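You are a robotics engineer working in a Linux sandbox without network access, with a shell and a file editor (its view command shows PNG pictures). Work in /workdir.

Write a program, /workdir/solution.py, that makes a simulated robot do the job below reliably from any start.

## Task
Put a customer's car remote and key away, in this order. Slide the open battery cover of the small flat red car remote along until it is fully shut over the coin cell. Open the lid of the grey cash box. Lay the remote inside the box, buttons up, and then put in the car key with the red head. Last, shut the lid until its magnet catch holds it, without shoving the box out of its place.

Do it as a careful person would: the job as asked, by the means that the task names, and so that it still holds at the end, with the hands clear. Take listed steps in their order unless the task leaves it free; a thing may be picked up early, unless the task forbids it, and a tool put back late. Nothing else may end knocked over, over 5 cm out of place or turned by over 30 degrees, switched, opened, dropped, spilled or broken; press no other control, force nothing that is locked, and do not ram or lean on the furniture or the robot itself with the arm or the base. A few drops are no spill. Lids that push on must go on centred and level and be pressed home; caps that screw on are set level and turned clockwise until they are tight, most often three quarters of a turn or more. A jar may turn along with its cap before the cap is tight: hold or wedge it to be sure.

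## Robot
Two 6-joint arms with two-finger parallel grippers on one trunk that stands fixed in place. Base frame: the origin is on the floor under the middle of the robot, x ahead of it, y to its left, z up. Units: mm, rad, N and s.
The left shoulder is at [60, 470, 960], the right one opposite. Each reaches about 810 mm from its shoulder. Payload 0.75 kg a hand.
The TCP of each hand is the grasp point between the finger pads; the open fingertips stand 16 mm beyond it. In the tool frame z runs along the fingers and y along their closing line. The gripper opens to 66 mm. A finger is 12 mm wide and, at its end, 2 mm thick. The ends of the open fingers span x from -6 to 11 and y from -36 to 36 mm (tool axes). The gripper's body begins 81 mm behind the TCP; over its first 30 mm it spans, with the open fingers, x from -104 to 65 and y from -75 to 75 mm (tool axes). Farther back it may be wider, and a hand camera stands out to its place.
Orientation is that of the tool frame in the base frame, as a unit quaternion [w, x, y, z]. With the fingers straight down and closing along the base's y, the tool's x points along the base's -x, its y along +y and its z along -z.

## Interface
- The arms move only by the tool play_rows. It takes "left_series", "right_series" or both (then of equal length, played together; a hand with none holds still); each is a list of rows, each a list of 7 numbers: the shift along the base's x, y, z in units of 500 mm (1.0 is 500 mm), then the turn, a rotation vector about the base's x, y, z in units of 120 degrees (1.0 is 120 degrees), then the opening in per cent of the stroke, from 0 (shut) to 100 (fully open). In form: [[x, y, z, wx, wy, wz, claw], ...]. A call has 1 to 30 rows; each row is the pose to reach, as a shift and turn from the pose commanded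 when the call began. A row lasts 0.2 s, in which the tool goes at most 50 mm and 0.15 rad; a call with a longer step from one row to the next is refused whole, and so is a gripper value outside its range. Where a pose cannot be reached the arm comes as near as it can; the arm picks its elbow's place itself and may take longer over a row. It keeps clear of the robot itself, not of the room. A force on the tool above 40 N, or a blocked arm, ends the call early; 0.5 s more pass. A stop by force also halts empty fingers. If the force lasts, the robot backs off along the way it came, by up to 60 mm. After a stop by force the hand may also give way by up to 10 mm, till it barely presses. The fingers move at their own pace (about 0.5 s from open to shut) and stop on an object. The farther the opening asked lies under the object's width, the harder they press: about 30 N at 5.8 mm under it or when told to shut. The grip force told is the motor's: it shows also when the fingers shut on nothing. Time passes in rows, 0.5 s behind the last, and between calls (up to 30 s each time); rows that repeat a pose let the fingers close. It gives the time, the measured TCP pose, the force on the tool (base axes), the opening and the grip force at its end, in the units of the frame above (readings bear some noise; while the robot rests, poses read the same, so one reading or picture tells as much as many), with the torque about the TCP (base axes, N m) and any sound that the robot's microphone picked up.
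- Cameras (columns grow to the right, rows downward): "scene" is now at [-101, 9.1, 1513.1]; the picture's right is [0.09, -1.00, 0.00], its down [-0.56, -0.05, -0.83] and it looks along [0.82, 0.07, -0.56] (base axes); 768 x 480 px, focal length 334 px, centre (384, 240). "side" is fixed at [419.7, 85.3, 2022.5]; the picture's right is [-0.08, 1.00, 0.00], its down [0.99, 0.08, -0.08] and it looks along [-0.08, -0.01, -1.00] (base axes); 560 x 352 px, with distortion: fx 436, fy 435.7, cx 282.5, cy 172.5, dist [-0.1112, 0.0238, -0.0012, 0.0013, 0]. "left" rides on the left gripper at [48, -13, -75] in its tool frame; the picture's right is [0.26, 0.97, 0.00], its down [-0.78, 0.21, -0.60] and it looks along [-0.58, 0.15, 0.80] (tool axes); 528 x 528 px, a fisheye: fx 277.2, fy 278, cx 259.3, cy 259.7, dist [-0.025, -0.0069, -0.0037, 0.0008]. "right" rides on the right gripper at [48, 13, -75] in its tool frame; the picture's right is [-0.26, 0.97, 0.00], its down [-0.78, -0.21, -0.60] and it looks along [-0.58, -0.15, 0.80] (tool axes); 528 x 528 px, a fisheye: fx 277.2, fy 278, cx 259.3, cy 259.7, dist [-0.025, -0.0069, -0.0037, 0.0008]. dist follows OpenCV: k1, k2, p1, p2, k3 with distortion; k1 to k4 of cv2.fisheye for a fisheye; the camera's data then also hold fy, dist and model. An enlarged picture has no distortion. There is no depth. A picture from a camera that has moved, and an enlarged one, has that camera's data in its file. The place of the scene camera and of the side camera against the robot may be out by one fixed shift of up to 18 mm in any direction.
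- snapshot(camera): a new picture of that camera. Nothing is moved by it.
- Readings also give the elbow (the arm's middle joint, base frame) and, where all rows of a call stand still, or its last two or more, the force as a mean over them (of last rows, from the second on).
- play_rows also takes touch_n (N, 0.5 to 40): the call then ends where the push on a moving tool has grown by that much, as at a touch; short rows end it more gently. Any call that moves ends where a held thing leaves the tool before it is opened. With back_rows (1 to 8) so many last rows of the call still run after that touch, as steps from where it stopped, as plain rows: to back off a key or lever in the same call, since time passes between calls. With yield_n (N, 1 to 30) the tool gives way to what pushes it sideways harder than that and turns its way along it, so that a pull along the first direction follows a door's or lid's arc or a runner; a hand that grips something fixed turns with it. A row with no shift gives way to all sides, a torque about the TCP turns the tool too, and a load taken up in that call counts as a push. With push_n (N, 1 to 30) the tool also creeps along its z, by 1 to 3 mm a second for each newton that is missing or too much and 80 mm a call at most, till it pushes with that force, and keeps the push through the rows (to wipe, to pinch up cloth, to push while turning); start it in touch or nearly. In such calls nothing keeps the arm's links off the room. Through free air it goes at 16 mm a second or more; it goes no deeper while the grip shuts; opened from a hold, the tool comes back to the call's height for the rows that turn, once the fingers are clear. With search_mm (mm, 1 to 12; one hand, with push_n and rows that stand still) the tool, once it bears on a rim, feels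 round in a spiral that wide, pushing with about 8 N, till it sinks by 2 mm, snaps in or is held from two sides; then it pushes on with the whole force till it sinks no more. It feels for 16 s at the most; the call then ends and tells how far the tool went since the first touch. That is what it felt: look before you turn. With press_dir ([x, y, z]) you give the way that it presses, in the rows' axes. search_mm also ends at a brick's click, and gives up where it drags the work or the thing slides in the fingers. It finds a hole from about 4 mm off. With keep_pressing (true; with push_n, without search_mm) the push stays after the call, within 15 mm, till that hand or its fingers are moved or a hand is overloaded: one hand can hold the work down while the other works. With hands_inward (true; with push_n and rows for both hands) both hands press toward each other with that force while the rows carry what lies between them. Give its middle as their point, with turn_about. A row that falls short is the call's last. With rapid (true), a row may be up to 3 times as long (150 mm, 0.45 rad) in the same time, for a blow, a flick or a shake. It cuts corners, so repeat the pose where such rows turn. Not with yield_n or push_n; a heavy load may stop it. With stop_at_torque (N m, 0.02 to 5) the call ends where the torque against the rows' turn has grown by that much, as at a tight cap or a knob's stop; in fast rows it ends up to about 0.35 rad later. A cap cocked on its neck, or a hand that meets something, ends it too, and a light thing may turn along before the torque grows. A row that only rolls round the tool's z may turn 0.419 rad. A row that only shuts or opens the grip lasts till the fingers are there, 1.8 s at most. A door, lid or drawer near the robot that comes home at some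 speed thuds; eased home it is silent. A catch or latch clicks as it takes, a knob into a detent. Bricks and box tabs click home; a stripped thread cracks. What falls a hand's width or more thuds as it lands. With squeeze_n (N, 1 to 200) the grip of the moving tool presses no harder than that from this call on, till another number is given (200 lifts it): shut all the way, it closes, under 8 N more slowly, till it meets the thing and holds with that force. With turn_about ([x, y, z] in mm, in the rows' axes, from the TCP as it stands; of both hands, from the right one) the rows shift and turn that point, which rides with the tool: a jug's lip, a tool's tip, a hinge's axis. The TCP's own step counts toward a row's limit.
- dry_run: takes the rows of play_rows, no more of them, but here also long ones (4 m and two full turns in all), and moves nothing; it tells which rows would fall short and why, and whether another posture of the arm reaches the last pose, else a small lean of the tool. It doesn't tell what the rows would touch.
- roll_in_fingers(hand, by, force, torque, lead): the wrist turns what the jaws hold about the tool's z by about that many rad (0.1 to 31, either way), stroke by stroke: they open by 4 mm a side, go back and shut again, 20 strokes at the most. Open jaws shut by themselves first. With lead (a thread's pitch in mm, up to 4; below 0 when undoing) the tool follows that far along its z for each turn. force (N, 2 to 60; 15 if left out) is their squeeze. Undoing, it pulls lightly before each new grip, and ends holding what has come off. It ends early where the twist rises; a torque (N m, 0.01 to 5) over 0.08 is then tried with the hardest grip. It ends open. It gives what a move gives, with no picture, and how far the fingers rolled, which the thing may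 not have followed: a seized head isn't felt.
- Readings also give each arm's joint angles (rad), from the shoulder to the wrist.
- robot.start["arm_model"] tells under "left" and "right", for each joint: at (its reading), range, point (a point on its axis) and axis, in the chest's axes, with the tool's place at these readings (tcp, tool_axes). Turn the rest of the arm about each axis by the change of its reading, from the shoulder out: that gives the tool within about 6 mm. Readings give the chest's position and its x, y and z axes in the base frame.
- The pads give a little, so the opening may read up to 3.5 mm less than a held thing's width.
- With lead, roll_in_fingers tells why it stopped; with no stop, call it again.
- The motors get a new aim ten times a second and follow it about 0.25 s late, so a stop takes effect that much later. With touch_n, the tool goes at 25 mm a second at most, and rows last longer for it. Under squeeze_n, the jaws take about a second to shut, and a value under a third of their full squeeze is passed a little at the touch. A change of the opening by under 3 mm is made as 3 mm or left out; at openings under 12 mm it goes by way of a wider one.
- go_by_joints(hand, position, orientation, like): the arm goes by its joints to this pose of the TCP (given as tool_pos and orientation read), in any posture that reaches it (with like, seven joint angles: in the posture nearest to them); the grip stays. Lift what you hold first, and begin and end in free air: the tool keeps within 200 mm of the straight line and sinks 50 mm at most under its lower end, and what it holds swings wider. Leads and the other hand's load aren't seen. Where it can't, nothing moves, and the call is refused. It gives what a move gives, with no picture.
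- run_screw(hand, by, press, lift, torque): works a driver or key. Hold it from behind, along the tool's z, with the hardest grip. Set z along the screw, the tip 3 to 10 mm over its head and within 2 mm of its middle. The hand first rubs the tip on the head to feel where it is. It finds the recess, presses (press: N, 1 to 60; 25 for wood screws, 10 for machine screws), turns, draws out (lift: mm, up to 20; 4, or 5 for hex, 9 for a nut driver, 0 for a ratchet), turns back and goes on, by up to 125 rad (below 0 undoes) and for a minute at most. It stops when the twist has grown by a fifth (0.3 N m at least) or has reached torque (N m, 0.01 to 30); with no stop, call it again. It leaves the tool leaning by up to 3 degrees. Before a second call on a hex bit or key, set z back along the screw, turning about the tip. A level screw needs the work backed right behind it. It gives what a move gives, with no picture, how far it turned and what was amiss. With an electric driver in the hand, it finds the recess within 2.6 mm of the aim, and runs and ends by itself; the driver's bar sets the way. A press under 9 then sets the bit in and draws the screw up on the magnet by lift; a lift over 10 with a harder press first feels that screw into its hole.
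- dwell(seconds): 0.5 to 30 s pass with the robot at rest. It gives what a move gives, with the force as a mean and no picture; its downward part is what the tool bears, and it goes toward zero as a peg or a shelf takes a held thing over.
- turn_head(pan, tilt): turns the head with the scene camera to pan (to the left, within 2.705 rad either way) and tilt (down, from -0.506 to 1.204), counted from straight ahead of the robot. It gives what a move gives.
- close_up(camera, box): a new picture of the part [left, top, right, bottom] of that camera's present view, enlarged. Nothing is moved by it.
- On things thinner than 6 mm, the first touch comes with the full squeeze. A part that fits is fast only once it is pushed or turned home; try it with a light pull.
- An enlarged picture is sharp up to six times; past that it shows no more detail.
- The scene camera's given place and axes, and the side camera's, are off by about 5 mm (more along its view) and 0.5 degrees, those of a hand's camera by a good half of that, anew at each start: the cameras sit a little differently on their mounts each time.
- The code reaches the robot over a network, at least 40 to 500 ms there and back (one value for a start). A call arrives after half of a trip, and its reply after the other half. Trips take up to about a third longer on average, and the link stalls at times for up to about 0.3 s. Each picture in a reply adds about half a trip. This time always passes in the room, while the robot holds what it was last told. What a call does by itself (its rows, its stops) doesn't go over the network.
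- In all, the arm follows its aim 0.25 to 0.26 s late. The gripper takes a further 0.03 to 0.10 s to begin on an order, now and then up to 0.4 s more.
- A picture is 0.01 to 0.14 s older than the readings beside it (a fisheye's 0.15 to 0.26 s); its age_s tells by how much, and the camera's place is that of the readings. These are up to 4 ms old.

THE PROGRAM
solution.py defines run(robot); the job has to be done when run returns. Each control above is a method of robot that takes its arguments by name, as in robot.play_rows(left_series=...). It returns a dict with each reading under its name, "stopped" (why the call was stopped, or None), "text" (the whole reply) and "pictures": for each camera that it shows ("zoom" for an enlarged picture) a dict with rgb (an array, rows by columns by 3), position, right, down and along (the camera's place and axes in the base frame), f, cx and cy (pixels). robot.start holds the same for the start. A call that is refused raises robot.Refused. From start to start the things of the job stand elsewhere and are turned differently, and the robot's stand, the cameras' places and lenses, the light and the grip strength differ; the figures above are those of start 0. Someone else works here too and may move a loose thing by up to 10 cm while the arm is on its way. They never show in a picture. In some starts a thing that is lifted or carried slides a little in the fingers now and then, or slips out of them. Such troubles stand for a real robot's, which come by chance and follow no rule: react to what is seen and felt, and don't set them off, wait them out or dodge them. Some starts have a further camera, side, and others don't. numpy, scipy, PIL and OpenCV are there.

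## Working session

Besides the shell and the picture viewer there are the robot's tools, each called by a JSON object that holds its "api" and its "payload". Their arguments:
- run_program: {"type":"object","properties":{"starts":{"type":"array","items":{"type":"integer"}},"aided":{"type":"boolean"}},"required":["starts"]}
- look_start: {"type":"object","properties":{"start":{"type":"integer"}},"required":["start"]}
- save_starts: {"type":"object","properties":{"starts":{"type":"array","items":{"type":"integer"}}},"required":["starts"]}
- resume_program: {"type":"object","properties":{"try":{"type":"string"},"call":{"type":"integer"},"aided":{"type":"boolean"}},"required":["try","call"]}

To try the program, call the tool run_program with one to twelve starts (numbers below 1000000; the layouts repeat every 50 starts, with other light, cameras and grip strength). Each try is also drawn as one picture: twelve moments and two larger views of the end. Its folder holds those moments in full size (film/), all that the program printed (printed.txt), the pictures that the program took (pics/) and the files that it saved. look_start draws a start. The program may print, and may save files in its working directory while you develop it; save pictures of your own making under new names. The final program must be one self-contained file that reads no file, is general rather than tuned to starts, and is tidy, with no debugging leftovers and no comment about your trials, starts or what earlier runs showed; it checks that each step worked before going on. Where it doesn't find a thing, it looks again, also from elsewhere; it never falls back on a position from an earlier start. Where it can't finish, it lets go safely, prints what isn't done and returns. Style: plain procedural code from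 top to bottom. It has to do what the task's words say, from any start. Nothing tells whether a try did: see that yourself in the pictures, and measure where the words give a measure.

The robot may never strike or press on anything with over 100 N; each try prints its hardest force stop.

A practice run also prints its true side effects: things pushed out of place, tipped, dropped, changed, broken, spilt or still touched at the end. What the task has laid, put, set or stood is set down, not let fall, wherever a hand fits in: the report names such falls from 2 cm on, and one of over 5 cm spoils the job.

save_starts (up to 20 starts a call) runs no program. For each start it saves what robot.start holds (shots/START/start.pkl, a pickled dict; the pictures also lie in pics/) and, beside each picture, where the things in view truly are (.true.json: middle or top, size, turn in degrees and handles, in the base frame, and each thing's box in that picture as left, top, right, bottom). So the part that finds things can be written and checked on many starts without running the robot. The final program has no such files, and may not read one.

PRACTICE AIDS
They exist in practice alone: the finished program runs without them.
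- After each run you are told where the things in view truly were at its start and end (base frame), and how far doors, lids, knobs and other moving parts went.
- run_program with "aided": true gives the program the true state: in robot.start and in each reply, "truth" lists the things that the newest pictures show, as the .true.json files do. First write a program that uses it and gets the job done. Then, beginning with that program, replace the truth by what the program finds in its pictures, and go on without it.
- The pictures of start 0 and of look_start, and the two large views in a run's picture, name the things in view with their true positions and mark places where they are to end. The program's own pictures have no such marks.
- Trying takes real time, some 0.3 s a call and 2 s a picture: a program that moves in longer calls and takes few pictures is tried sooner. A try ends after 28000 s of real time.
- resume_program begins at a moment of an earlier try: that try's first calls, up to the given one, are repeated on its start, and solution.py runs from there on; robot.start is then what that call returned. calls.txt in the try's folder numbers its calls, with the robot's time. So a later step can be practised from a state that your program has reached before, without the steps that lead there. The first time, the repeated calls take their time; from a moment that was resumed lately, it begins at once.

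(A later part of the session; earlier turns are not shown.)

```bash
cd /workdir; cat src/e_3lid.py src/e_4stow.py src/e_5job.py; cat dev/harness.py mkdev.sh
```

```text
# ---------------------------------------------------------------- the lid

def under_tab(tab, back, z, angle=0.0):
    """The pose with the lower fingertip at the wall under the tab, or so far back from there."""
    away = -tab.axes[..., 2] * (1, 1, 0) - 0.4 * EY
    return on_lid(vec(0, -BOX_Y + 2, z), angle) + tab.offset + back * away, tab.axes, 60


def plan_tab(hand):
    """The best ways to put a fingertip under the lid's tab, each with its joint angles and its cost."""
    x, yaw, pitch, roll, flip = combinations((-23, 23), np.arange(-70, 71, 10) * DEG, vec(12, 20, 28) * DEG, (0, -0.35), (1, -1))
    axes = about(2, yaw) @ about(0, -pitch) @ about(1, roll * np.sin(yaw)) @ tool_axes(EY, flip[:, None] * UP)
    offset = x[:, None] * EX + 30 * flip[:, None] * axes[..., 1] - np.clip(40 * axes[:, 1:2, 0], -5, 5) * axes[..., 0]
    tabs = SimpleNamespace(axes=axes, offset=offset)
    tips = [under_tab(tabs, *at)[0] for at in ((32, 100), (20, 44), (2, 44), (2, TAB_Z, AJAR))]
    q = joints_at(hand, "box", np.stack(tips, 1), axes[:, None])
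    cost = path_cost(hand, q[:, :3], 60, blocks(), touching=96) + strain(q[:, 3]) / 2
    cost = varied(cost + 0.1 * (roll == 0) + yaw ** 4 + 8 * (pitch - 12 * DEG) + 100 * ((np.abs(yaw) > 45 * DEG) & (x * yaw < 0)))
    return [SimpleNamespace(x=x[i], axes=axes[i], offset=offset[i], q=q[i], cost=cost[i]) for i in np.argsort(cost)[:8]]


def plan_hold(hand, tab):
    """The best way to hold the box down while the other hand lifts the tab.

    The shut fingers slant toward an end wall, rolled so that one corner of their tip can catch in the seam.
    """
    side, y, lean, flip = combinations((1, -1), (-60, -35), np.arange(-40, 41, 10) * DEG, (1, -1))
    out, slant = side[:, None] * EX, 29 * DEG
    along = -np.cos(slant) * (np.cos(lean)[:, None] * UP + np.sin(lean)[:, None] * np.cross(UP, out)) - np.sin(slant) * out
    axes = tool_axes(along, flip[:, None] * np.cross(out, along)) @ about(2, -np.sign(lean) * 12 * DEG)
    point = BOX_X * out + y[:, None] * EY - 5 * flip[:, None] * axes[..., 0]
    q = joints_at(hand, "box", np.stack([point + 135 * UP, point + 10 * out + 68 * UP, point + 50 * UP], 1), axes[:, None])
    cost = path_cost(hand, q, 0, blocks(), touching=96)
    for other in tab.q[[0, 1, 3]]:
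        cost += crowding(clearance(hand, q[:, 2], 0, [], other)) / 2
    lift = np.arange(4.0, 20)[:, None]
    load = BOX_WEIGHT + HOLD_FORCE - lift
    upright = (np.abs(HOLD_FORCE * BOX_X * side - lift * tab.x) < 117 * load) & (HOLD_FORCE * y + 88 * lift < 76 * load)
    cost = varied(cost + 0.3 * np.sum(~upright, 0) + 3 * lean ** 2 + 2 * (flip < 0))
    best = np.argmin(cost)
    return SimpleNamespace(point=point[best], out=out[best], axes=axes[best], cost=cost[best])


def astride(way, angle, width, depth=CAGE_DEPTH, below=0.0):
    """The pose with the fingers astride the lid's side edge, the lower one so far below its skirt."""
    side, flip, radius, yaw_shut, pitch_shut, yaw_open, pitch_open = way
    share = angle / LID_STOP
    yaw, pitch = yaw_shut + (yaw_open - yaw_shut) * share, pitch_shut + (pitch_open - pitch_shut) * share
    along = np.stack([-side * np.cos(yaw) * np.cos(pitch), np.sin(yaw) * np.cos(pitch), -np.sin(pitch)], -1)
    axes = tool_axes(along, np.multiply.outer(flip, UP))
    edge = np.stack([side * BOX_X, HINGE[1] - radius, HINGE[2] - below + 0 * side], -1)
    tip = edge + along * depth / np.abs(along[..., :1]) + np.asarray(flip * width / 2)[..., None] * axes[..., 1]
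    return on_lid(tip, angle), about(0, -angle) @ axes, width


def plan_swing(hand, tab=None):
    """The best way to take the lid's side edge between the fingers through its whole swing, and its cost."""
    ways = combinations((1, -1), (1, -1), (110, 140), vec(-30, 0, 30) * DEG, vec(5, 25) * DEG, vec(-30, 0, 30) * DEG, vec(-20, 0, 20) * DEG)
    poses = [astride(ways, 6 * DEG, STROKE, -50), astride(ways, 6 * DEG, STROKE, 5)]
    poses += [astride(ways, angle * DEG, STROKE) for angle in (20, 40, 60, 80, 105)] + [astride(ways, LID_STOP, STROKE, -50)]
    poses += [(poses[-1][0] + 70 * UP, poses[-1][1])]
    q = joints_at(hand, "box", np.stack([pose[0] for pose in poses], 1), np.stack([pose[1] for pose in poses], 1))
    cost = path_cost(hand, q, STROKE, blocks(without=("box",))) + np.sum(ways[3:] ** 2, 0) + 0.01 * (140 - ways[2])
    if tab:
        cost += crowding(clearance(hand, q[:, :3], STROKE, [], tab.q[3]).min(-1))
    cost = varied(cost)
    return ways[:, np.argmin(cost)], cost.min()


def plan_opening():
    """Which hand holds the box and then swings the lid, and the ways of all three."""
    best = None
    for hand in HANDS:
        for tab in plan_tab(OTHER[hand]):
            if best is None or tab.cost < best[0]:
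                hold, (swing, cost) = plan_hold(hand, tab), plan_swing(hand, tab)
                if best is None or tab.cost + hold.cost + cost < best[0]:
                    best = (tab.cost + hold.cost + cost, hand, hold, tab, swing)
    return best


def better_box_pose():
    """If the hands can't get at the lid, a pose near the box's own place in which they can. Else None."""
    present, (home, home_axes) = S.things["box"], S.box_home
    best, least = None, plan_opening()[0] - DETOUR / 2
    if least < DETOUR:
        return None
    for (far, way), yaw in itertools.product(((0, 0), (30, -50), (30, 0), (30, 50)), (0, 12, -12, 24, -24)):
        S.things["box"] = (home - far * about(2, way * DEG)[:, 0], about(2, yaw * DEG) @ home_axes)
        if all(room_for(name, *present_pose(name))[0] > 6 for name in BLOCK):
            cost = plan_opening()[0] + 0.03 * far + 0.03 * abs(yaw)
            if cost < least:
                best, least = S.things["box"], cost
    S.things["box"] = present
    return best


def hold_box(hand, hold):
    """Slides a fingertip down the lid's wall till it catches in the seam, and presses on the rim there."""
    def pose(out, z):
        return hold.point + out * hold.out + z * UP, hold.axes, 0

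    if not arrive(hand, "box", *pose(0, 135)):
        return False
    move(hand, [pose(12, 95)], 12)
    for deeper in (0, 2, 4):
        move(hand, [pose(10, 72)], 12)
        sight(hand, "box")
        move(hand, [pose(-1 - deeper, 67)], 3, -1 * hold.out)
        move(hand, [pose(-4 - deeper, 45)], 2, -2 * hold.out)
        tip = in_frame(hand)[0]
        move(hand, [(tip - 2 * hold.out, hold.axes, 0)], 0.4, -7 * hold.out - HOLD_FORCE * UP)
        if in_frame(hand)[0][2] > tip[2] - 10:
            return True
        shift(hand, 14 * hold.out + 10 * UP, 5)
    return False


def break_catch(hand, tab):
    """Lifts the tab with a fingertip, harder and harder, till the magnet lets go, and holds the lid ajar."""
    def height():
        return (in_frame(hand)[0] - tab.offset)[2]

    if not arrive(hand, "box", *under_tab(tab, 32, 100)):
        return False
    move(hand, [under_tab(tab, 22, 46)], 12)
    sight(hand, "box")
    move(hand, [under_tab(tab, 12, 44), under_tab(tab, 0, 44)], 4, 2 * EY)
    move(hand, [under_tab(tab, 0, 60)], 4, EY + 2 * UP)
    shut = max(height(), TAB_Z)
    for angle in np.arange(4, 36, 2) * DEG:
        if not move(hand, [under_tab(tab, 0, TAB_Z + 170 * max(angle - AJAR, 0), min(angle, AJAR))], 200, EY + 2 * UP):
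            return False
        if height() > shut + 12:
            return move(hand, [under_tab(tab, 0, TAB_Z, AJAR)], 5, EY + 3 * UP)
    return False


def seen_ajar(picture):
    """The lid's angle if the picture shows a dark gap under it, else 0."""
    if picture is None:
        return 0.0
    place, axes = picture["pose"]
    side = np.sign((picture["position"] - place) @ axes[:, 0])
    edge = line(vec(side * BOX_X, -70, RIM), vec(side * BOX_X, 0, RIM), 3)[0]
    gap, skirt = (place + on_lid(edge + z * UP, share * picture["lid"]) @ axes.T for z, share in ((0, 0.6), (8, 1)))
    clear = np.minimum(*(sample(picture, picture["clear"], points) for points in (gap, skirt))) > 0.9
    darker = sample(picture, picture["light"], skirt) - sample(picture, picture["light"], gap)
    return picture["lid"] if clear.sum() < 4 or np.median(darker[clear]) > 0.1 else 0.0


def swing_lid(hand, way, start, end):
    """Swings the lid between the fingers, which close in on it while it is upright."""
    widths = ((30 * DEG, 60 * DEG), (STROKE, 46))
    return move(hand, [astride(way, a, np.interp(a, *widths)) for a in np.linspace(start, end, 12)], 8, NO_FORCE)


def open_lid():
    """One hand holds the box down and the other frees the lid; then the first swings it open."""
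    survey(("box", "remote", "key"))
    if S.lid:
        return True
    for _ in range(3):
        for name in ("remote", "key"):
            put_within_reach(name, stowing_cost(name))
        pose = better_box_pose()
        if pose is None:
            break
        move_box(*pose)
    _, hand, hold, tab, way = plan_opening()
    lifter, angle = OTHER[hand], 0.0
    if not hold_box(hand, hold):
        return False
    if break_catch(lifter, tab):
        stay(hand, 0, 3)
        shift(hand, 25 * hold.out + 30 * UP, 8)
        S.lid = AJAR
        tip, axes, _ = astride(way, AJAR, STROKE, -50)
        if arrive(hand, "box", tip + 50 * UP, axes, STROKE, AJAR):
            move(hand, [astride(way, AJAR, STROKE, -28, 7)], 12)
            angle = seen_ajar(sight(hand, "box", 0, AJAR))
    if angle < 9 * DEG:
        if read_tip(lifter)[2] < BENCH + 150:
            shift(lifter, min(0, 50 - (in_frame(lifter)[0] - tab.offset)[2]) * UP, 3)
        S.lid = 0.0
        return False
    move(hand, [astride(way, angle, STROKE, -10, 7), astride(way, angle, STROKE, below=7)], 5, NO_FORCE)
    move(hand, [astride(way, angle + 5 * DEG, STROKE)], 4, 3 * UP)
    shift(lifter, -50 * tab.axes[:, 2], 10)
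    swing_lid(hand, way, angle + 5 * DEG, 100 * DEG)
    move(hand, [astride(way, LID_STOP, STROKE, below=18)], 5, NO_FORCE)
    move(hand, [astride(way, LID_STOP, STROKE, -50, 18)], 10, NO_FORCE)
    S.lid = LID_STOP
    shift(lifter, 60 * UP, 20)
    survey(("box",))
    return S.lid > 0


def shut_lid():
    """Swings the lid down on a finger till that rests on the rim, and draws the finger out for the catch to take it."""
    survey(("box",))
    if S.lid:
        (way, _), hand = min(((plan_swing(hand), hand) for hand in HANDS), key=lambda plan: plan[0][1])
        tip, axes, _ = astride(way, LID_STOP, STROKE, -50, 18)
        if not arrive(hand, "box", tip + 70 * UP, axes, STROKE, LID_STOP):
            return False
        move(hand, [(tip, axes, STROKE)], 12)
        sight(hand, "box", 0, LID_STOP)
        move(hand, [astride(way, LID_STOP, STROKE, -20, 18), astride(way, LID_STOP, STROKE, below=18)], 8)
        swing_lid(hand, way, 98 * DEG, 16 * DEG)
        S.heard = ""
        move(hand, [astride(way, 10 * DEG, STROKE, below=14)], 3, NO_FORCE)
        (tip, axes), out = in_frame(hand), way[0] * EX
        move(hand, [(tip + 8 * UP, axes, STROKE)], 2, 2 * UP)
        tip = in_frame(hand)[0]
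        move(hand, [(tip + 25 * out - 6 * UP, axes, STROKE), (tip + 85 * out - 6 * UP, axes, STROKE)], 4, UP)
        survey(("box",))
        if S.lid or "click" in S.heard:
            return not S.lid
    pose = present_pose("box")
    plan = cheapest(presses("box"), way_costs("box", presses("box"), *pose, 0.0), *pose)
    pressed = press_on("box", plan, 14)
    let_go()
    return pressed


# ---------------------------------------------------------------- into the box

def poses_in_box(name):
    """Poses of a thing on the box's floor, and the cost of each hand, pose and grip for setting it down."""
    x, y, yaw = combinations(np.arange(-80, 81, 20), np.arange(-40, 41, 20), np.arange(0, 360, 20) * DEG)
    place, axes = S.things["box"]
    places, turns = place + np.column_stack([x, y, FLOOR + 0 * x]) @ axes.T, axes @ about(2, yaw)
    room = room_for(name, places, turns)
    places, turns, room = places[room > 10], turns[room > 10], room[room > 10]
    cost = way_costs(name, grips(name), places, turns, LID_STOP) + 0.1 * np.maximum(25 - room, 0)[:, None]
    if name == "remote":
        key_places, key_turns, key_cost = poses_in_box("key")
        key_cost = key_cost.min((0, 2))
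        points = np.concatenate([footprint("key", key_places, key_turns),
                                 key_places[:, None] + apply(key_turns[:, None], vec((0, 30, 5), (0, -30, 5)))], 1)
        middle, half = BLOCK[name]
        for i, (p, a) in enumerate(zip(places, turns)):
            apart = gap_to(points, [(p + a @ middle, a, half)]).min(1) > 14
            cost[:, i] += np.min(key_cost + 200 * ~apart) - key_cost.min()
    return places, turns, cost


def stowing_cost(name):
    """A function that gives, for any poses of a thing, the cost of bringing it into the open box."""
    setting_down = poses_in_box(name)[2].min(1, keepdims=True)
    return lambda *poses: (way_costs(name, grips(name), *poses, LID_STOP) + setting_down).min((0, 2))


def stow(name):
    survey(("box", name))
    put_within_reach(name, stowing_cost(name))
    places, turns, cost = poses_in_box(name)
    return carry(name, cheapest(grips(name), cost + way_costs(name, grips(name), *present_pose(name), LID_STOP), places, turns))


# ---------------------------------------------------------------- the job

def set_up(robot):
    S.robot, S.reply, S.things, S.lid, S.heard, S.attempt = robot, robot.start, {}, 0.0, "", 0
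    S.head_shift = np.zeros(3)
    S.chance = np.random.default_rng(0)
    S.tip = {hand: np.zeros(3) for hand in HANDS}
    S.command = {hand: (*read_pose(hand), read_width(hand)) for hand in HANDS}
    S.tip = {hand: find_fingertips(hand) for hand in HANDS}
    S.force = {hand: NO_FORCE for hand in HANDS}
    S.load = {hand: NO_LOAD for hand in HANDS}
    S.tilt = {hand: np.eye(3) for hand in HANDS}
    S.frame = {hand: (np.zeros(3), np.eye(3)) for hand in HANDS}
    S.lag = {hand: (np.column_stack([(0, 10, 12, 0, 0, 0), (4, 19, 10, 5, 7, 4)]) / 1000,
                    np.tile(np.diag([6e-3, 4e-3]) ** 2, (6, 1, 1))) for hand in HANDS}
    S.reply = robot.turn_head(pan=0.1, tilt=0.8)


def let_go():
    """Opens the fingers and draws the hands back from whatever they are at."""
    for hand in HANDS:
        S.load[hand] = NO_LOAD
        if read_tip(hand)[2] < BENCH + 230:
            stay(hand, max(S.command[hand][2], min(read_width(hand) + 14, STROKE)), 3)
            along = in_frame(hand)[1][:, 2]
            shift(hand, -50 * along if along[2] > -0.6 else 70 * UP - 10 * along, 10)


def box_in_place():
    (place, axes), (home, home_axes) = S.things["box"], S.box_home
    return norm(place - home) < 9 and abs(yaw_of(home_axes.T @ axes)) < 4 * DEG


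def leave_box_in_place():
    """Slides the shut box back if it has shifted."""
    survey(("box",))
    if not box_in_place():
        move_box(*S.box_home)
    return box_in_place()


STEPS = (("shutting the battery cover", shut_cover), ("opening the box", open_lid),
         ("laying the remote in the box", lambda: stow("remote")), ("putting the key in the box", lambda: stow("key")),
         ("shutting the box", shut_lid), ("leaving the box in its place", leave_box_in_place))


def run(robot):
    set_up(robot)
    for number, (_, step) in enumerate(STEPS):
        try:
            if number == 0:
                align_head_camera()
            for S.attempt in range(5):
                if step():
                    break
                let_go()
            else:
                raise Stuck("five attempts failed")
        except (Stuck, robot.Refused) as trouble:
            print(f"Not done: {', '.join(what for what, _ in STEPS[number:])} ({trouble}).")
            break
    for hand in HANDS:
        go_home(hand)


# ================================================================ dev harness
import pickle, traceback
np.set_printoptions(suppress=True, precision=1, linewidth=200)
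DEV = SimpleNamespace(log=[], pics=[], T={}, short=[], peak=0)
def note(*a, short=False):
    t = f"{S.reply.get('clock', 0):5.0f} " + " ".join(str(x) for x in a); DEV.log.append(t)
    if short: DEV.short.append(t.strip())
class Spy:
    def __init__(self, robot): self.r, self.start, self.Refused = robot, robot.start, robot.Refused; self.take(robot.start)
    def take(self, r):
        for t in r.get('truth', []): DEV.T.setdefault(t['name'], {}).update(t)
    def __getattr__(self, name):
        def call(**kw):
            r = getattr(self.r, name)(**kw); self.take(r)
            if r.get('stopped'): note('STOP', r['stopped'][:90], short=True)
            for k in r:
                if 'out of reach' in k or 'clear of' in k: note('SHORT', k[:5], r[k][:90], short=True)
            if r.get('heard'): note('HEARD', r['heard'], short=True)
            return r
        return call
def true_state():
    T = DEV.T
    if 'cash box lid' not in T: return ''
    g = lambda n, k: T.get(n, {}).get(k)
    return f"lid {g('cash box lid','now')} piv {g('cash box lid','pivot')} cov {g('red car remote battery cover','now')} rem {g('red car remote','centre')} key {g('car key','centre')}"
def keep(tag, picture, hand=None, **more):
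    DEV.pics.append((tag, {k: v for k, v in picture.items() if k not in ('red', 'is_red', 'light', 'warm', 'clear')},
                     dict({k: v for k, v in S.reply.items() if k != 'pictures'}, T=pickle.loads(pickle.dumps(DEV.T)), tip=S.tip, hand=hand, lid=S.lid,
                          frame=S.frame.get(hand), tilt=S.tilt.get(hand), things=dict(S.things), **more)))
def wrapped(name, after):
    f = globals()[name]
    def g(*a, **k):
        r = f(*a, **k); after(r, *a, **k); return r
    g.__name__ = name; globals()[name] = g
def hand_txt(h): return f"{h[0]} at {in_frame(h)[0]} w{read_width(h):.1f} g{S.reply[h+'_grip_force']:.0f} F{np.round(vec(*S.reply[h+'_contact_force'])@S.frame[h][1]).astype(int)}"
wrapped('move', lambda r, h, goals, *a, **k: note(' move', hand_txt(h), 'e', in_frame(h)[0] - goals[-1][0]))
wrapped('stay', lambda r, h, *a, **k: note(' stay', hand_txt(h)))
wrapped('travel', lambda r, h, goal, *w: note(' travel', h[0], 'e', read_tip(h) - pose_at(h, goal)[0], 'q', np.round(goal, 2).tolist()))
wrapped('fit', lambda r, *a, **k: setattr(DEV, 'q', r[2]))
wrapped('snapshot', lambda r, cam: setattr(DEV, 'pic', r))
def after_sight(r, h, name, within=0, lid=0.0):
    keep(f"{len(DEV.pics)}_{name}", DEV.pic, h, name=name, seen_lid=lid)
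    note(f'sight#{len(DEV.pics)-1}', name, 'ok' if r is not None else 'NONE', f"q{DEV.pic.get('quality', 0):.2f} lid{DEV.pic.get('lid', 0) / DEG:.0f}", 'd', S.frame[h][0] - S.things.get(name, S.frame[h])[0], 'tilt', rotvec_of(S.tilt[h]) / DEG, 'tip', in_frame(h)[0], short=r is None)
wrapped('sight', after_sight)
def after_survey(r, names):
    keep(f"{len(DEV.pics)}_scene", S.view)
    note(f'survey#{len(DEV.pics)-1}', {n[0]: [*np.round(S.things[n][0][:2]).astype(int).tolist(), round(yaw_of(S.things[n][1]) / DEG)] for n in names}, 'lid', round(S.lid / DEG), '|', true_state())
wrapped('survey', after_survey)
def peek(tag):
    keep(f"{len(DEV.pics)}_{tag}", S.robot.snapshot(camera='scene')['pictures']['scene']); return true_state()
for n in ('drag', 'carry'): wrapped(n, lambda r, name, plan, n=n: note(n, name, plan.hand[0], f'c{plan.cost:.0f}', r, short=True))
for n in ('hold_box', 'break_catch'): wrapped(n, lambda r, h, p, n=n: note(n, h[0], r, peek(n).split(' piv')[0], short=True))
wrapped('plan_opening', lambda r: note('plan', round(r[0], 1), r[1], 'hold', r[2].point, r[2].axes[:, 2] * 10, 'tab', r[3].x, r[3].axes[:, 2] * 10, 'way', r[4][:3], r[4][3:] / DEG))
def true_cover(h, picture):
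    keep(f"{len(DEV.pics)}_cover", enlarged(picture, h, S.frame[h][0] + 13 * UP, 55), h); g = DEV.T['red car remote battery cover']['now']
    note('cover', g, short=True); return g
wrapped('seen_ajar', lambda r, p: note('ajar', round(r / DEG), peek('ajar').split(' piv')[0], short=True))
wrapped('move_box', lambda r, p, a: note('move_box off', (S.things['box'][0] - p)[:2], round(yaw_of(a.T @ S.things['box'][1]) / DEG, 1), short=True))
S.cover_gap = true_cover
def timed(what, step):
    def g():
        r = step(); note('==', what, r, short=True); return r
    return what, g
STEPS = [timed(*s) for i, s in enumerate(STEPS) if i in ONLY]
real_run = run
def run(robot):
    try: real_run(Spy(robot))
    except Exception: DEV.short.append(traceback.format_exc()[-600:])
    open('log.txt', 'w').write("\n".join(DEV.log) + "\n"); pickle.dump(DEV.pics, open('log.pkl', 'wb'))
    print("; ".join(DEV.short))
#!/bin/sh
cat src/[a-e]_*.py > solution.py; echo "ONLY = ($1,)" >> solution.py; cat dev/harness.py >> solution.py; python3 -m py_compile solution.py
```

View /workdir/runs/041_start34/film.png

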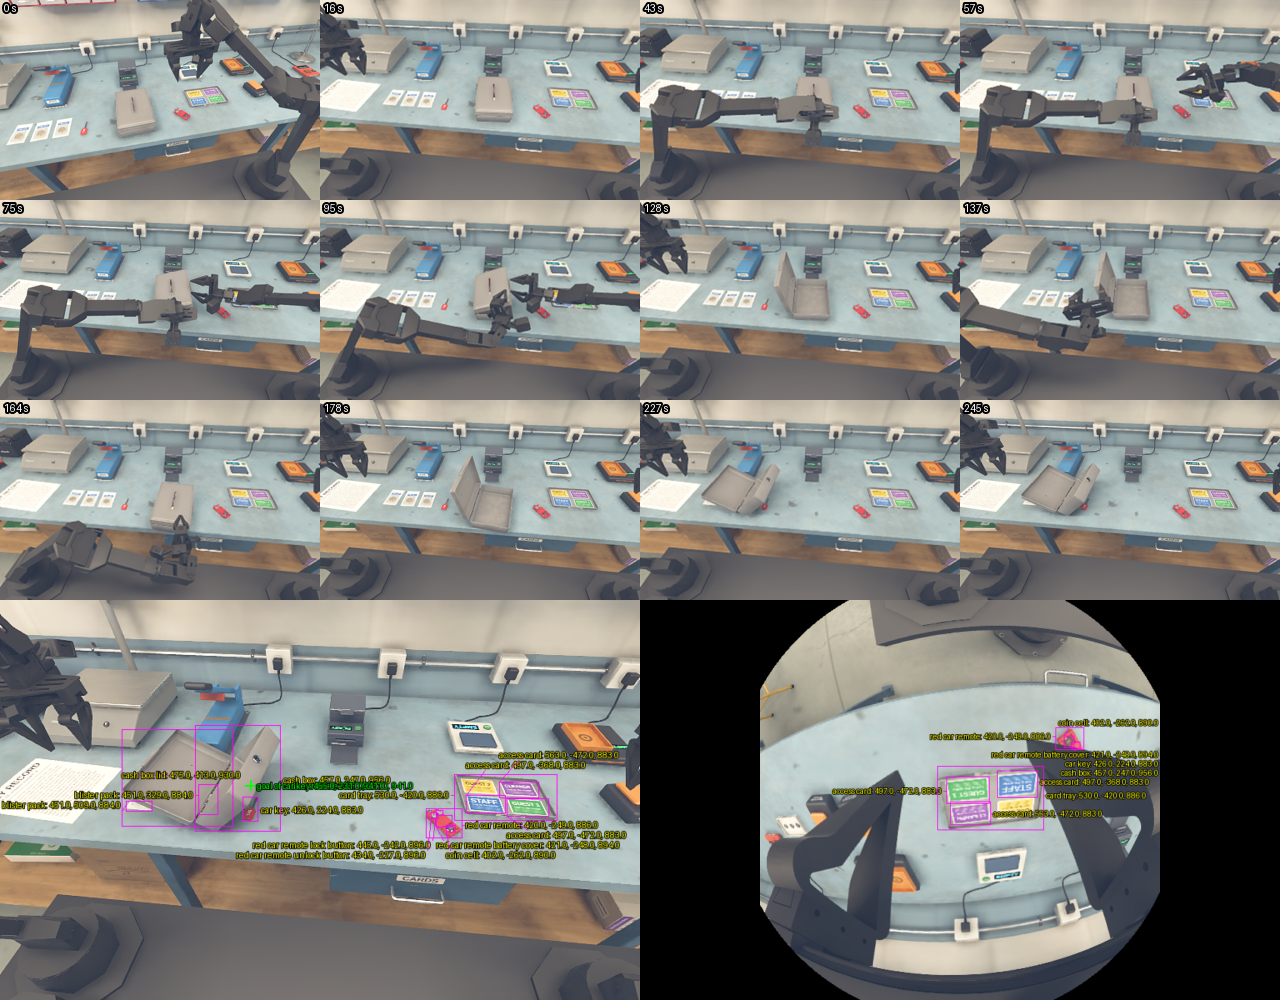

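```bash
cd /workdir; cat src/c_see.py
```

```text
# ---------------------------------------------------------------- pictures

def project(picture, points):
    d = np.asarray(points, float) - picture["position"]
    x, y, z = d @ picture["right"], d @ picture["down"], d @ picture["along"]
    if picture.get("model") == "fisheye":
        r = np.hypot(x, y) + 1e-9
        angle = np.minimum(np.arctan2(r, z), 1.4)
        scale = angle * np.polyval([*picture["dist"][::-1], 1], angle ** 2) / r
    else:
        scale = 1 / np.maximum(z, 1)
    return np.stack([picture["cx"] + picture["f"] * x * scale,
                     picture["cy"] + picture.get("fy", picture["f"]) * y * scale], -1)


def sample(picture, image, points, outside=0.0):
    """Values of an image, which is laid out like the picture, where these points show."""
    u = project(picture, points) - 0.5
    return map_coordinates(image, [u[..., 1], u[..., 0]], order=1, cval=outside)


def blot(picture, corners):
    """Marks the part of a picture that a convex body hides."""
    points = (corners[:, None] + np.linspace(0, 1, 4)[:, None, None, None] * (corners - corners[:, None])).reshape(-1, 3)
    points = points[(points - picture["position"]) @ picture["along"] > 5]
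    if len(points):
        cv2.fillConvexPoly(picture["clear"], cv2.convexHull(project(picture, points).astype(np.int32)), 0)


def prepared(picture, camera):
    """Adds to a picture the colour measures that the searches use, and where the arms leave it clear."""
    picture = dict(picture, position=picture["position"] + (camera == "scene") * S.head_shift)
    r, g, b = gaussian_filter(picture["rgb"].astype(np.float32), (0.8, 0.8, 0)).transpose(2, 0, 1) + 8
    picture["red"] = r - (g + b) / 2
    picture["is_red"] = np.clip(((r - g - np.abs(g - b)) / r - 0.1) / 0.2, 0, 1)
    picture["light"] = np.log((r + g + b) / 3)
    picture["warm"] = gaussian_filter(np.log(r / (0.7 * g + 0.3 * b)), 0.6)
    picture["clear"] = np.ones(r.shape, np.float32)
    if picture.get("model") == "fisheye":
        rows, columns = np.indices(r.shape)
        picture["clear"][(np.hypot(columns - picture["cx"], rows - picture["cy"]) > 280) | (rows > 460)] = 0
    for hand in HANDS:
        tip, axes = read_pose(hand)
        if hand == camera:
            for side, (x0, x1, y1, z1, x2, x3, y2, z2) in itertools.product((1, -1), (
                    (-6, 6, 3, 1, -18, 13, 19, -32), (-18, 13, 19, -32, -31, 31, 30, -70))):
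                corners = vec(*itertools.product((x0, x1), (-1, y1), (z1,)), *itertools.product((x2, x3), (-1, y2), (z2,)))
                blot(picture, tip + ((corners + EY * read_width(hand) / 2) * [1, side, 1]) @ axes.T)
            continue
        middles, radii, _ = arm_balls(hand, read_joints(hand), read_width(hand))
        for middle, radius in zip(middles, radii + 16):
            if (middle - picture["position"]) @ picture["along"] > radius:
                size = 1.15 * radius * picture["f"] / norm(middle - picture["position"])
                cv2.circle(picture["clear"], tuple(int(v) for v in project(picture, middle)), int(size), 0, -1)
    return picture


def snapshot(camera):
    return prepared(S.robot.snapshot(camera=camera)["pictures"][camera], camera)


def enlarged(picture, camera, place, size):
    """A close-up of what lies within size mm of a place in the camera's present picture."""
    middle = project(picture, place)
    half = max(20, size * picture["f"] / norm(place - picture["position"]))
    limit = np.array(picture["rgb"].shape[1::-1])
    low = np.clip(middle - half, 0, limit - 40)
    box = [int(v) for v in (*low, *np.clip(middle + half, low + 40, limit))]
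    return prepared(S.robot.close_up(camera=camera, box=box)["pictures"]["zoom"], camera)


def find_fingertips(hand):
    """Where the fingertips lie in tool axes, as the hand's own camera shows them."""
    picture = S.robot.start["pictures"][hand]
    tcp, axes = read_pose(hand)
    image = gaussian_filter(picture["rgb"].astype(np.float32).mean(2), 0.7)
    corners = vec((-13.76, 2.38, -25), (-5, 0, 0), (5, 0, 0), (5, 1.66, 0), (7.64, 9.37, -15)) + EY * read_width(hand) / 2
    points, tangents = np.concatenate([line(a, b, 1.2) for a, b in zip(corners, corners[1:])], 1)
    side = np.repeat([1, -1], len(points))[:, None]
    points, tangents = np.vstack([points, points * [1, -1, 1]]), np.vstack([tangents, tangents * [1, -1, 1]])

    def shown(offset):
        return project(picture, tcp + (points + offset) @ axes.T)

    offset = vec(3, 0, 17.5)
    for reach in (30, 30, 20, 12, 6, 4, 3):
        u = shown(offset)
        normals = unit((shown(offset + 0.1 * tangents) - u)[:, ::-1] * [1, -1]) * side
        steps = np.arange(-reach, reach + 1.0)
        at = u[:, None] + steps[:, None] * normals[:, None] - 0.5
        slope = np.gradient(map_coordinates(image, [at[..., 1], at[..., 0]], order=1), axis=1)
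        index, strength = peaks(slope, 1.0)
        edges = u + (index - reach)[:, None] * normals
        offset = least_squares(lambda d: np.sum((shown(d) - edges) * normals, 1) * (strength > 6), offset,
                               loss="cauchy", f_scale=reach / 5).x
    return offset if norm(offset - vec(0, 0, 16)) < 12 else vec(0, 0, 16)


# ---------------------------------------------------------------- the shapes of the things

def ring(half_x, half_y, radius, z, x=0.0, y=0.0, n=5):
    """Points round a level rectangle with rounded corners."""
    a = np.linspace(0, np.pi / 2, n)
    quarter = np.column_stack([half_x - radius + radius * np.cos(a), half_y - radius + radius * np.sin(a), np.zeros(n)])
    return np.vstack([quarter * [i, j, 1] for i in (1, -1) for j in (1, -1)]) + [x, y, z]


def line(a, b, step):
    n = max(2, int(norm(b - a) / step))
    return a + (b - a) * (np.arange(n)[:, None] + 0.5) / n, np.tile(unit(b - a), (n, 1))


def bodies(name, lid):
    """A thing as convex bodies, each with 1 if it has the thing's colour and -1 if it stands out from it."""
    if name == "key":
        return [(np.vstack([ring(18.5 - inset, 13 - inset, 7 - inset, z) for inset, z in ((2, 0), (0, 2), (0, 5), (2, 7))]), 1)]
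    if name == "remote":
        case = np.vstack([ring(20, 40, 2, 1.6, n=2), ring(20, 40, 2, 11.4, n=2), ring(18, 38, 0, 0, n=2), ring(18, 38, 0, 13, n=2)])
        return [(case, 1)] + [(np.vstack([ring(r, r, r, z, x, -24, 9) for r, z in ((7.5, 13), (7.5, 17.2), (6.7, 18))]), -1)
                              for x in (9.5, -9.5)]
    tub, top = (np.vstack([ring(BOX_X - inset, BOX_Y - inset, 10, z) for inset, z in levels])
                for levels in (((7.5, 0), (0, 53)), ((0, 54), (2, 75), (8, 78.5), (20, LID_TOP))))
    return [(tub, 1), (on_lid(top, lid), 1)] if lid else [(np.vstack([tub, top]), 1)]


def flattened(eye, body, points):
    """Points on a picture plane that faces the body."""
    w = unit(body.mean(0) - eye)
    u = unit(np.cross(w, vec(0.3, 0.9, 0.1)))
    d = points - eye
    return (1000 * np.column_stack([d @ u, d @ np.cross(w, u)]) / np.maximum(d @ w, 1)[:, None]).astype(np.float32)


def outline(eye, body, step):
    """Points on the outline of a convex body as seen from eye, with tangents and outward normals."""
    a = body[cv2.convexHull(flattened(eye, body, body), returnPoints=False)[:, 0]]
    sides = np.roll(a, -1, 0) - a
    lengths = norm(np.cross(sides, unit(body.mean(0) - eye))) + 1e-9
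    ends = np.r_[0, np.cumsum(lengths)]
    along = np.arange(step / 2, ends[-1], step)
    k = np.searchsorted(ends, along) - 1
    points, tangents = a[k] + sides[k] * ((along - ends[k]) / lengths[k])[:, None], unit(sides[k])
    normals = unit(np.cross(tangents, points - eye))
    return points, tangents, normals * np.sign(np.sum(normals * (points - body.mean(0)), 1))[:, None]


def beside(eye, body, points, margin):
    """Which of the points show outside a convex body's outline."""
    hull = cv2.convexHull(flattened(eye, body, body))
    limit = -1000 * margin / norm(body.mean(0) - eye)
    return np.array([cv2.pointPolygonTest(hull, (float(x), float(y)), True) < limit for x, y in flattened(eye, body, points)], bool)


def facing_lock(eye):
    return norm(eye - LOCK) < 260 and unit(eye - LOCK)[1] < -0.3


def edges_of(name, eye, lid):
    """Edges to be seen from eye: points, tangents, normals, the measure that shows them, how, and if they are the lid's.

    With 1 the measure falls along the normal, with -1 it rises, with 2 it does either, and 0 is a dark line.
    """
    parts = bodies(name, lid)
    if name != "box":
        return [(*outline(eye, body, 1.5), "red", sign, False) for body, sign in parts]
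    found = []
    for number, (body, _) in enumerate(parts):
        edge = np.array(outline(eye, body, 4))
        if lid:
            edge = edge[:, beside(eye, parts[1 - number][0], edge[0], 3)]
        found.append((*edge, "warm", 1, number == 1))
    if lid:
        found.append((*found[1][:3], "light", 2, True))
    elif facing_lock(eye):
        out = about(1, np.arange(-30, 211, 10) * DEG)[..., 0]
        found += [(LOCK + LOCK_RADIUS * out, np.cross(EY, out), out, measure, 2, False) for measure in ("light", "warm")]
    for out, along, depth, half in ((EX, EY, BOX_X, 72), (-EX, EY, BOX_X, 72), (EY, EX, BOX_Y, 112), (-EY, EX, BOX_Y, 112)):
        for inset, z, lifts in ((0.3, RIM, False), (2, 75, True)) if not lid else ((0.3, RIM, False), (0.3, RIM + 1, True)):
            middle, swung = out * (depth - inset) + z * UP, about(0, -lid * lifts)
            points, tangents = line(middle - half * along, middle + half * along, 3 / max(norm(np.cross(along, unit(eye - middle))), 0.2))
            apart = (HINGE[1] - points[:, 1]) * lid > 8
            points, tangents = on_lid(points, lid * lifts), tangents @ swung.T
            view = unit(eye - points)
            normals, facing = unit(np.cross(view, np.cross(swung[:, 2], view))), view @ swung @ out > 0.3
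            if not lid:
                seen, kind = facing & ((view[:, 2] > 0.15) if lifts else (np.abs(points[:, 0]) > 40)), -lifts
            elif lid < 45 * DEG:
                seen, kind = facing & apart, -1 if lifts else 1
            else:
                seen, kind = (facing if lifts else beside(eye, parts[1][0], points, 3)) & apart, 2
            found.append((points[seen], tangents[seen], normals[seen], "light", kind, lifts))
    return found


# ---------------------------------------------------------------- finding the things

def peaks(profiles, weight):
    """Place and height of the highest peak in each row."""
    j = np.argmax((profiles * weight)[:, 1:-1], 1) + 1
    a, b, c = (profiles[np.arange(len(j)), j + k] for k in (-1, 0, 1))
    return j + np.clip(0.5 * (a - c) / np.minimum(a - 2 * b + c, -1e-9), -1, 1), b


def match_edge(picture, place, axes, edge, reach):
    """Looks for an edge within reach mm of where it should show. Gives the points that were found,
    their pixels, their normals scaled to mm, which are the lid's, and how many points were in view."""
    points, tangents, normals, measure, kind, lifts = edge
    world = points @ axes.T + place
    u = project(picture, world)
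    across = unit((project(picture, world + 0.1 * tangents @ axes.T) - u)[:, ::-1] * [1, -1])
    scale = 10 * np.sum(across * (project(picture, world + 0.1 * normals @ axes.T) - u), 1)
    across, scale = across * np.sign(scale)[:, None], np.abs(scale) + 1e-6
    span = (np.clip(reach * scale, 1, 60) + 2)[:, None]
    steps = np.arange(-int(span.max()), int(span.max()) + 1.0)
    at = (u[:, None] + steps[:, None] * across[:, None] - 0.5).transpose(2, 0, 1)[::-1]
    values = map_coordinates(picture[measure], at, order=1, mode="nearest")
    clear = map_coordinates(picture["clear"], at, order=0) > 0
    slope = np.gradient(values, axis=1)
    response = {1: -slope, -1: slope, 2: np.abs(slope), 0: gaussian_filter1d(values, 1.2, 1, order=2, mode="nearest")}[kind]
    index, strength = peaks(response * clear, np.exp(-0.5 * (steps / span) ** 2) * (np.abs(steps) < span))
    seen = clear[:, len(steps) // 2]
    good = seen & (strength > 0.3 * np.percentile(strength[seen], 80) + 1e-6) if seen.any() else seen
    pixels = u + (index + steps[0])[:, None] * across
    return points[good], pixels[good], (across / np.minimum(scale, 3)[:, None])[good], np.full(good.sum(), lifts), seen.sum()


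def fit(picture, name, place, axes, reaches, spread, pivot, lid=0.0):
    """Fits a thing's edges to a picture. Spread tells how far it may shift and turn about the pivot.

    Gives its pose, the share of its edges in view that were found in place, and the angle of a lid that is ajar.
    """
    def posed(change):
        rotation = turn(change[3:6])
        return pivot + rotation @ (place - pivot) + change[:3], rotation @ axes

    def misses(change):
        p, a = posed(change)
        return np.sum((project(picture, on_lid(points, (lid + change[6] - angle) * lifts) @ a.T + p) - pixels) * normals, 1)

    change, spread = np.zeros(7), np.r_[spread, 0.06 if 0 < lid < LID_STOP else 1e-6]
    for reach in reaches:
        (p, a), angle = posed(change), lid and max(lid + change[6], 2 * DEG)
        found = [match_edge(picture, p, a, edge, reach)
                 for edge in edges_of(name, (picture["position"] - p) @ a, angle) if len(edge[0])]
        points, pixels, normals, lifts = (np.concatenate([part[i] for part in found]) for i in range(4))
        for _ in range(4):
            miss = misses(change)
            slope = np.column_stack([(misses(change + 1e-4 * d) - miss) / 1e-4 for d in np.eye(7)])
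            weight = 1 / (reach ** 2 / 4 + 4 * miss ** 2)
            change -= np.linalg.solve(slope.T @ (slope * weight[:, None]) + np.diag(spread ** -2),
                                      slope.T @ (weight * miss) + change / spread ** 2)
    quality = np.sum(np.abs(misses(change)) < 0.7 * reaches[-1]) / max(40, sum(part[4] for part in found))
    return (*posed(change), quality, lid + change[6])


def search(picture, name, middle, half, lid=0.0, yaws=np.arange(0, 360, 10) * DEG):
    """The upright pose within half (x, y) of middle in which a thing's colour best fills its outline, and a score."""
    cell, level, border, size = (4.0, 45.0, 4, 65) if name == "box" else (1.5, HEIGHT[name], 4, 42)
    counts = (np.asarray(half) / cell).astype(int) + size
    grid = np.stack(np.meshgrid(np.arange(-counts[0], counts[0] + 1), np.arange(-counts[1], counts[1] + 1), [0]), -1)
    points = middle + cell * grid[:, :, 0] + level * UP
    clear = sample(picture, picture["clear"], points)
    if name == "box":
        warm = sample(picture, picture["warm"], points)
        warm -= np.percentile(warm[clear > 0.5], 25) if np.any(clear > 0.5) else 0
        colour = np.clip(np.minimum(warm - 0.06, 0.55 - warm) / 0.1, 0, 1)
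    else:
        colour = sample(picture, picture["is_red"], points)
        if name == "key" and "remote" in S.things:
            place, axes = S.things["remote"]
            colour[np.all(np.abs((points - place) @ axes)[..., :2] < (24, 44), -1)] = 0

    def share(mask):
        filled, seen = (cv2.matchTemplate(image.astype(np.float32), mask, cv2.TM_CCORR) for image in (colour * clear, clear))
        return (filled + 0.04 * mask.sum()) / (seen + 0.1 * mask.sum() + 1e-6)

    eye, best = picture["position"] - middle, (-np.inf, None, None)
    for yaw in yaws:
        masks = {sign: np.zeros((2 * size + 1, 2 * size + 1), np.float32) for sign in (1, -1)}
        for body, sign in bodies(name, lid):
            rays = body @ about(2, yaw).T - eye
            flat = eye[:2] + rays[:, :2] * (level - eye[2]) / np.minimum(rays[:, 2:], -20)
            cv2.fillConvexPoly(masks[sign], cv2.convexHull(np.round(flat / cell + size).astype(np.int32)), 1)
        around = cv2.dilate(masks[1], np.ones((3, 3)), iterations=border) - masks[1]
        within = masks[1] if name == "box" else masks[1] - cv2.erode(masks[1], np.ones((3, 3)), iterations=border)
        score = share(within * (1 - masks[-1])) - share(around)
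        if masks[-1].any():
            score = score * (1 - 0.25 * share(masks[-1]))
        row, column = np.unravel_index(np.argmax(score), score.shape)
        if score[row, column] > best[0]:
            best = (score[row, column], points[row + size, column + size] - level * UP, about(2, yaw))
    return best[1], best[2], best[0]


def shades(picture, place, axes, points):
    world = place + points @ axes.T
    return np.stack([sample(picture, picture["light"], world), 3 * sample(picture, picture["warm"], world)], -1)


def stands_out(picture, place, axes, points, reference):
    """How much these points of a thing differ in shade from the reference points."""
    if sample(picture, picture["clear"], place + np.vstack([points, reference]) @ axes.T).mean() < 0.9:
        return 0.0
    plain = np.median(shades(picture, place, axes, reference), 0)
    return np.mean(norm(shades(picture, place, axes, points) - plain)) - np.mean(norm(shades(picture, place, axes, reference) - plain))


def frontness(picture, place, axes):
    """Above 0 if the shut box's -y wall bears the tab and the lock, below 0 if it bears the hinges."""
    eye = (picture["position"] - place) @ axes

    def feature(spans, plain, heights):
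        best = 0.0
        for y, z in heights:
            points, reference = (vec(*[(side * x, y, z) for a, b in xs for x in range(a, b, 2) for side in (1, -1)])
                                 for xs in (spans, plain))
            if eye[1] < -BOX_Y - 0.15 * eye[2] or beside(eye, bodies("box", 0)[0][0], points, 0.5).all():
                best = max(best, stands_out(picture, place, axes, points, reference))
        return best

    wall = ((39, 47), (95, 109))
    tab = feature(((0, 30),), wall, ((-88, 57), (-90, 60), (-87, 63)))
    lock = feature(((0, 8),), ((18, 34),), ((-84, 28), (-84, 33), (-84, 38)))
    return max(tab, lock) - feature(((55, 85),), wall, ((-87, 52), (-88, 55), (-86, 57)))


def lock_offset(picture, place, axes):
    """How far along the front wall the round lock shows from where it should. None if it isn't seen."""
    x, z = combinations(np.arange(-45, 46), np.arange(-6, 7))
    out = about(1, np.arange(0, 360, 15) * DEG)[..., 0]
    inner, outer = (LOCK + np.column_stack([x, 0 * x, z])[:, None] + (LOCK_RADIUS + more) * out for more in (-2, 2))
    clear = np.minimum(*(sample(picture, picture["clear"], place + ring @ axes.T) for ring in (inner, outer))) > 0.9
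    contrast = np.minimum(norm(shades(picture, place, axes, inner) - shades(picture, place, axes, outer)), 0.2)
    score = np.sum(contrast * clear, 1) / (clear.sum(1) + 3)
    return x[np.argmax(score)] if score.max() > 0.135 else None


def bladeness(picture, place, axes):
    """How plainly a blade runs from the key's head along its x."""
    blade, left, right = (line(vec(24, y, 3.5), vec(54, y, 3.5), 1)[0] for y in (0, 10, -10))
    return min(stands_out(picture, place, axes, blade, side) for side in (left, right))
```

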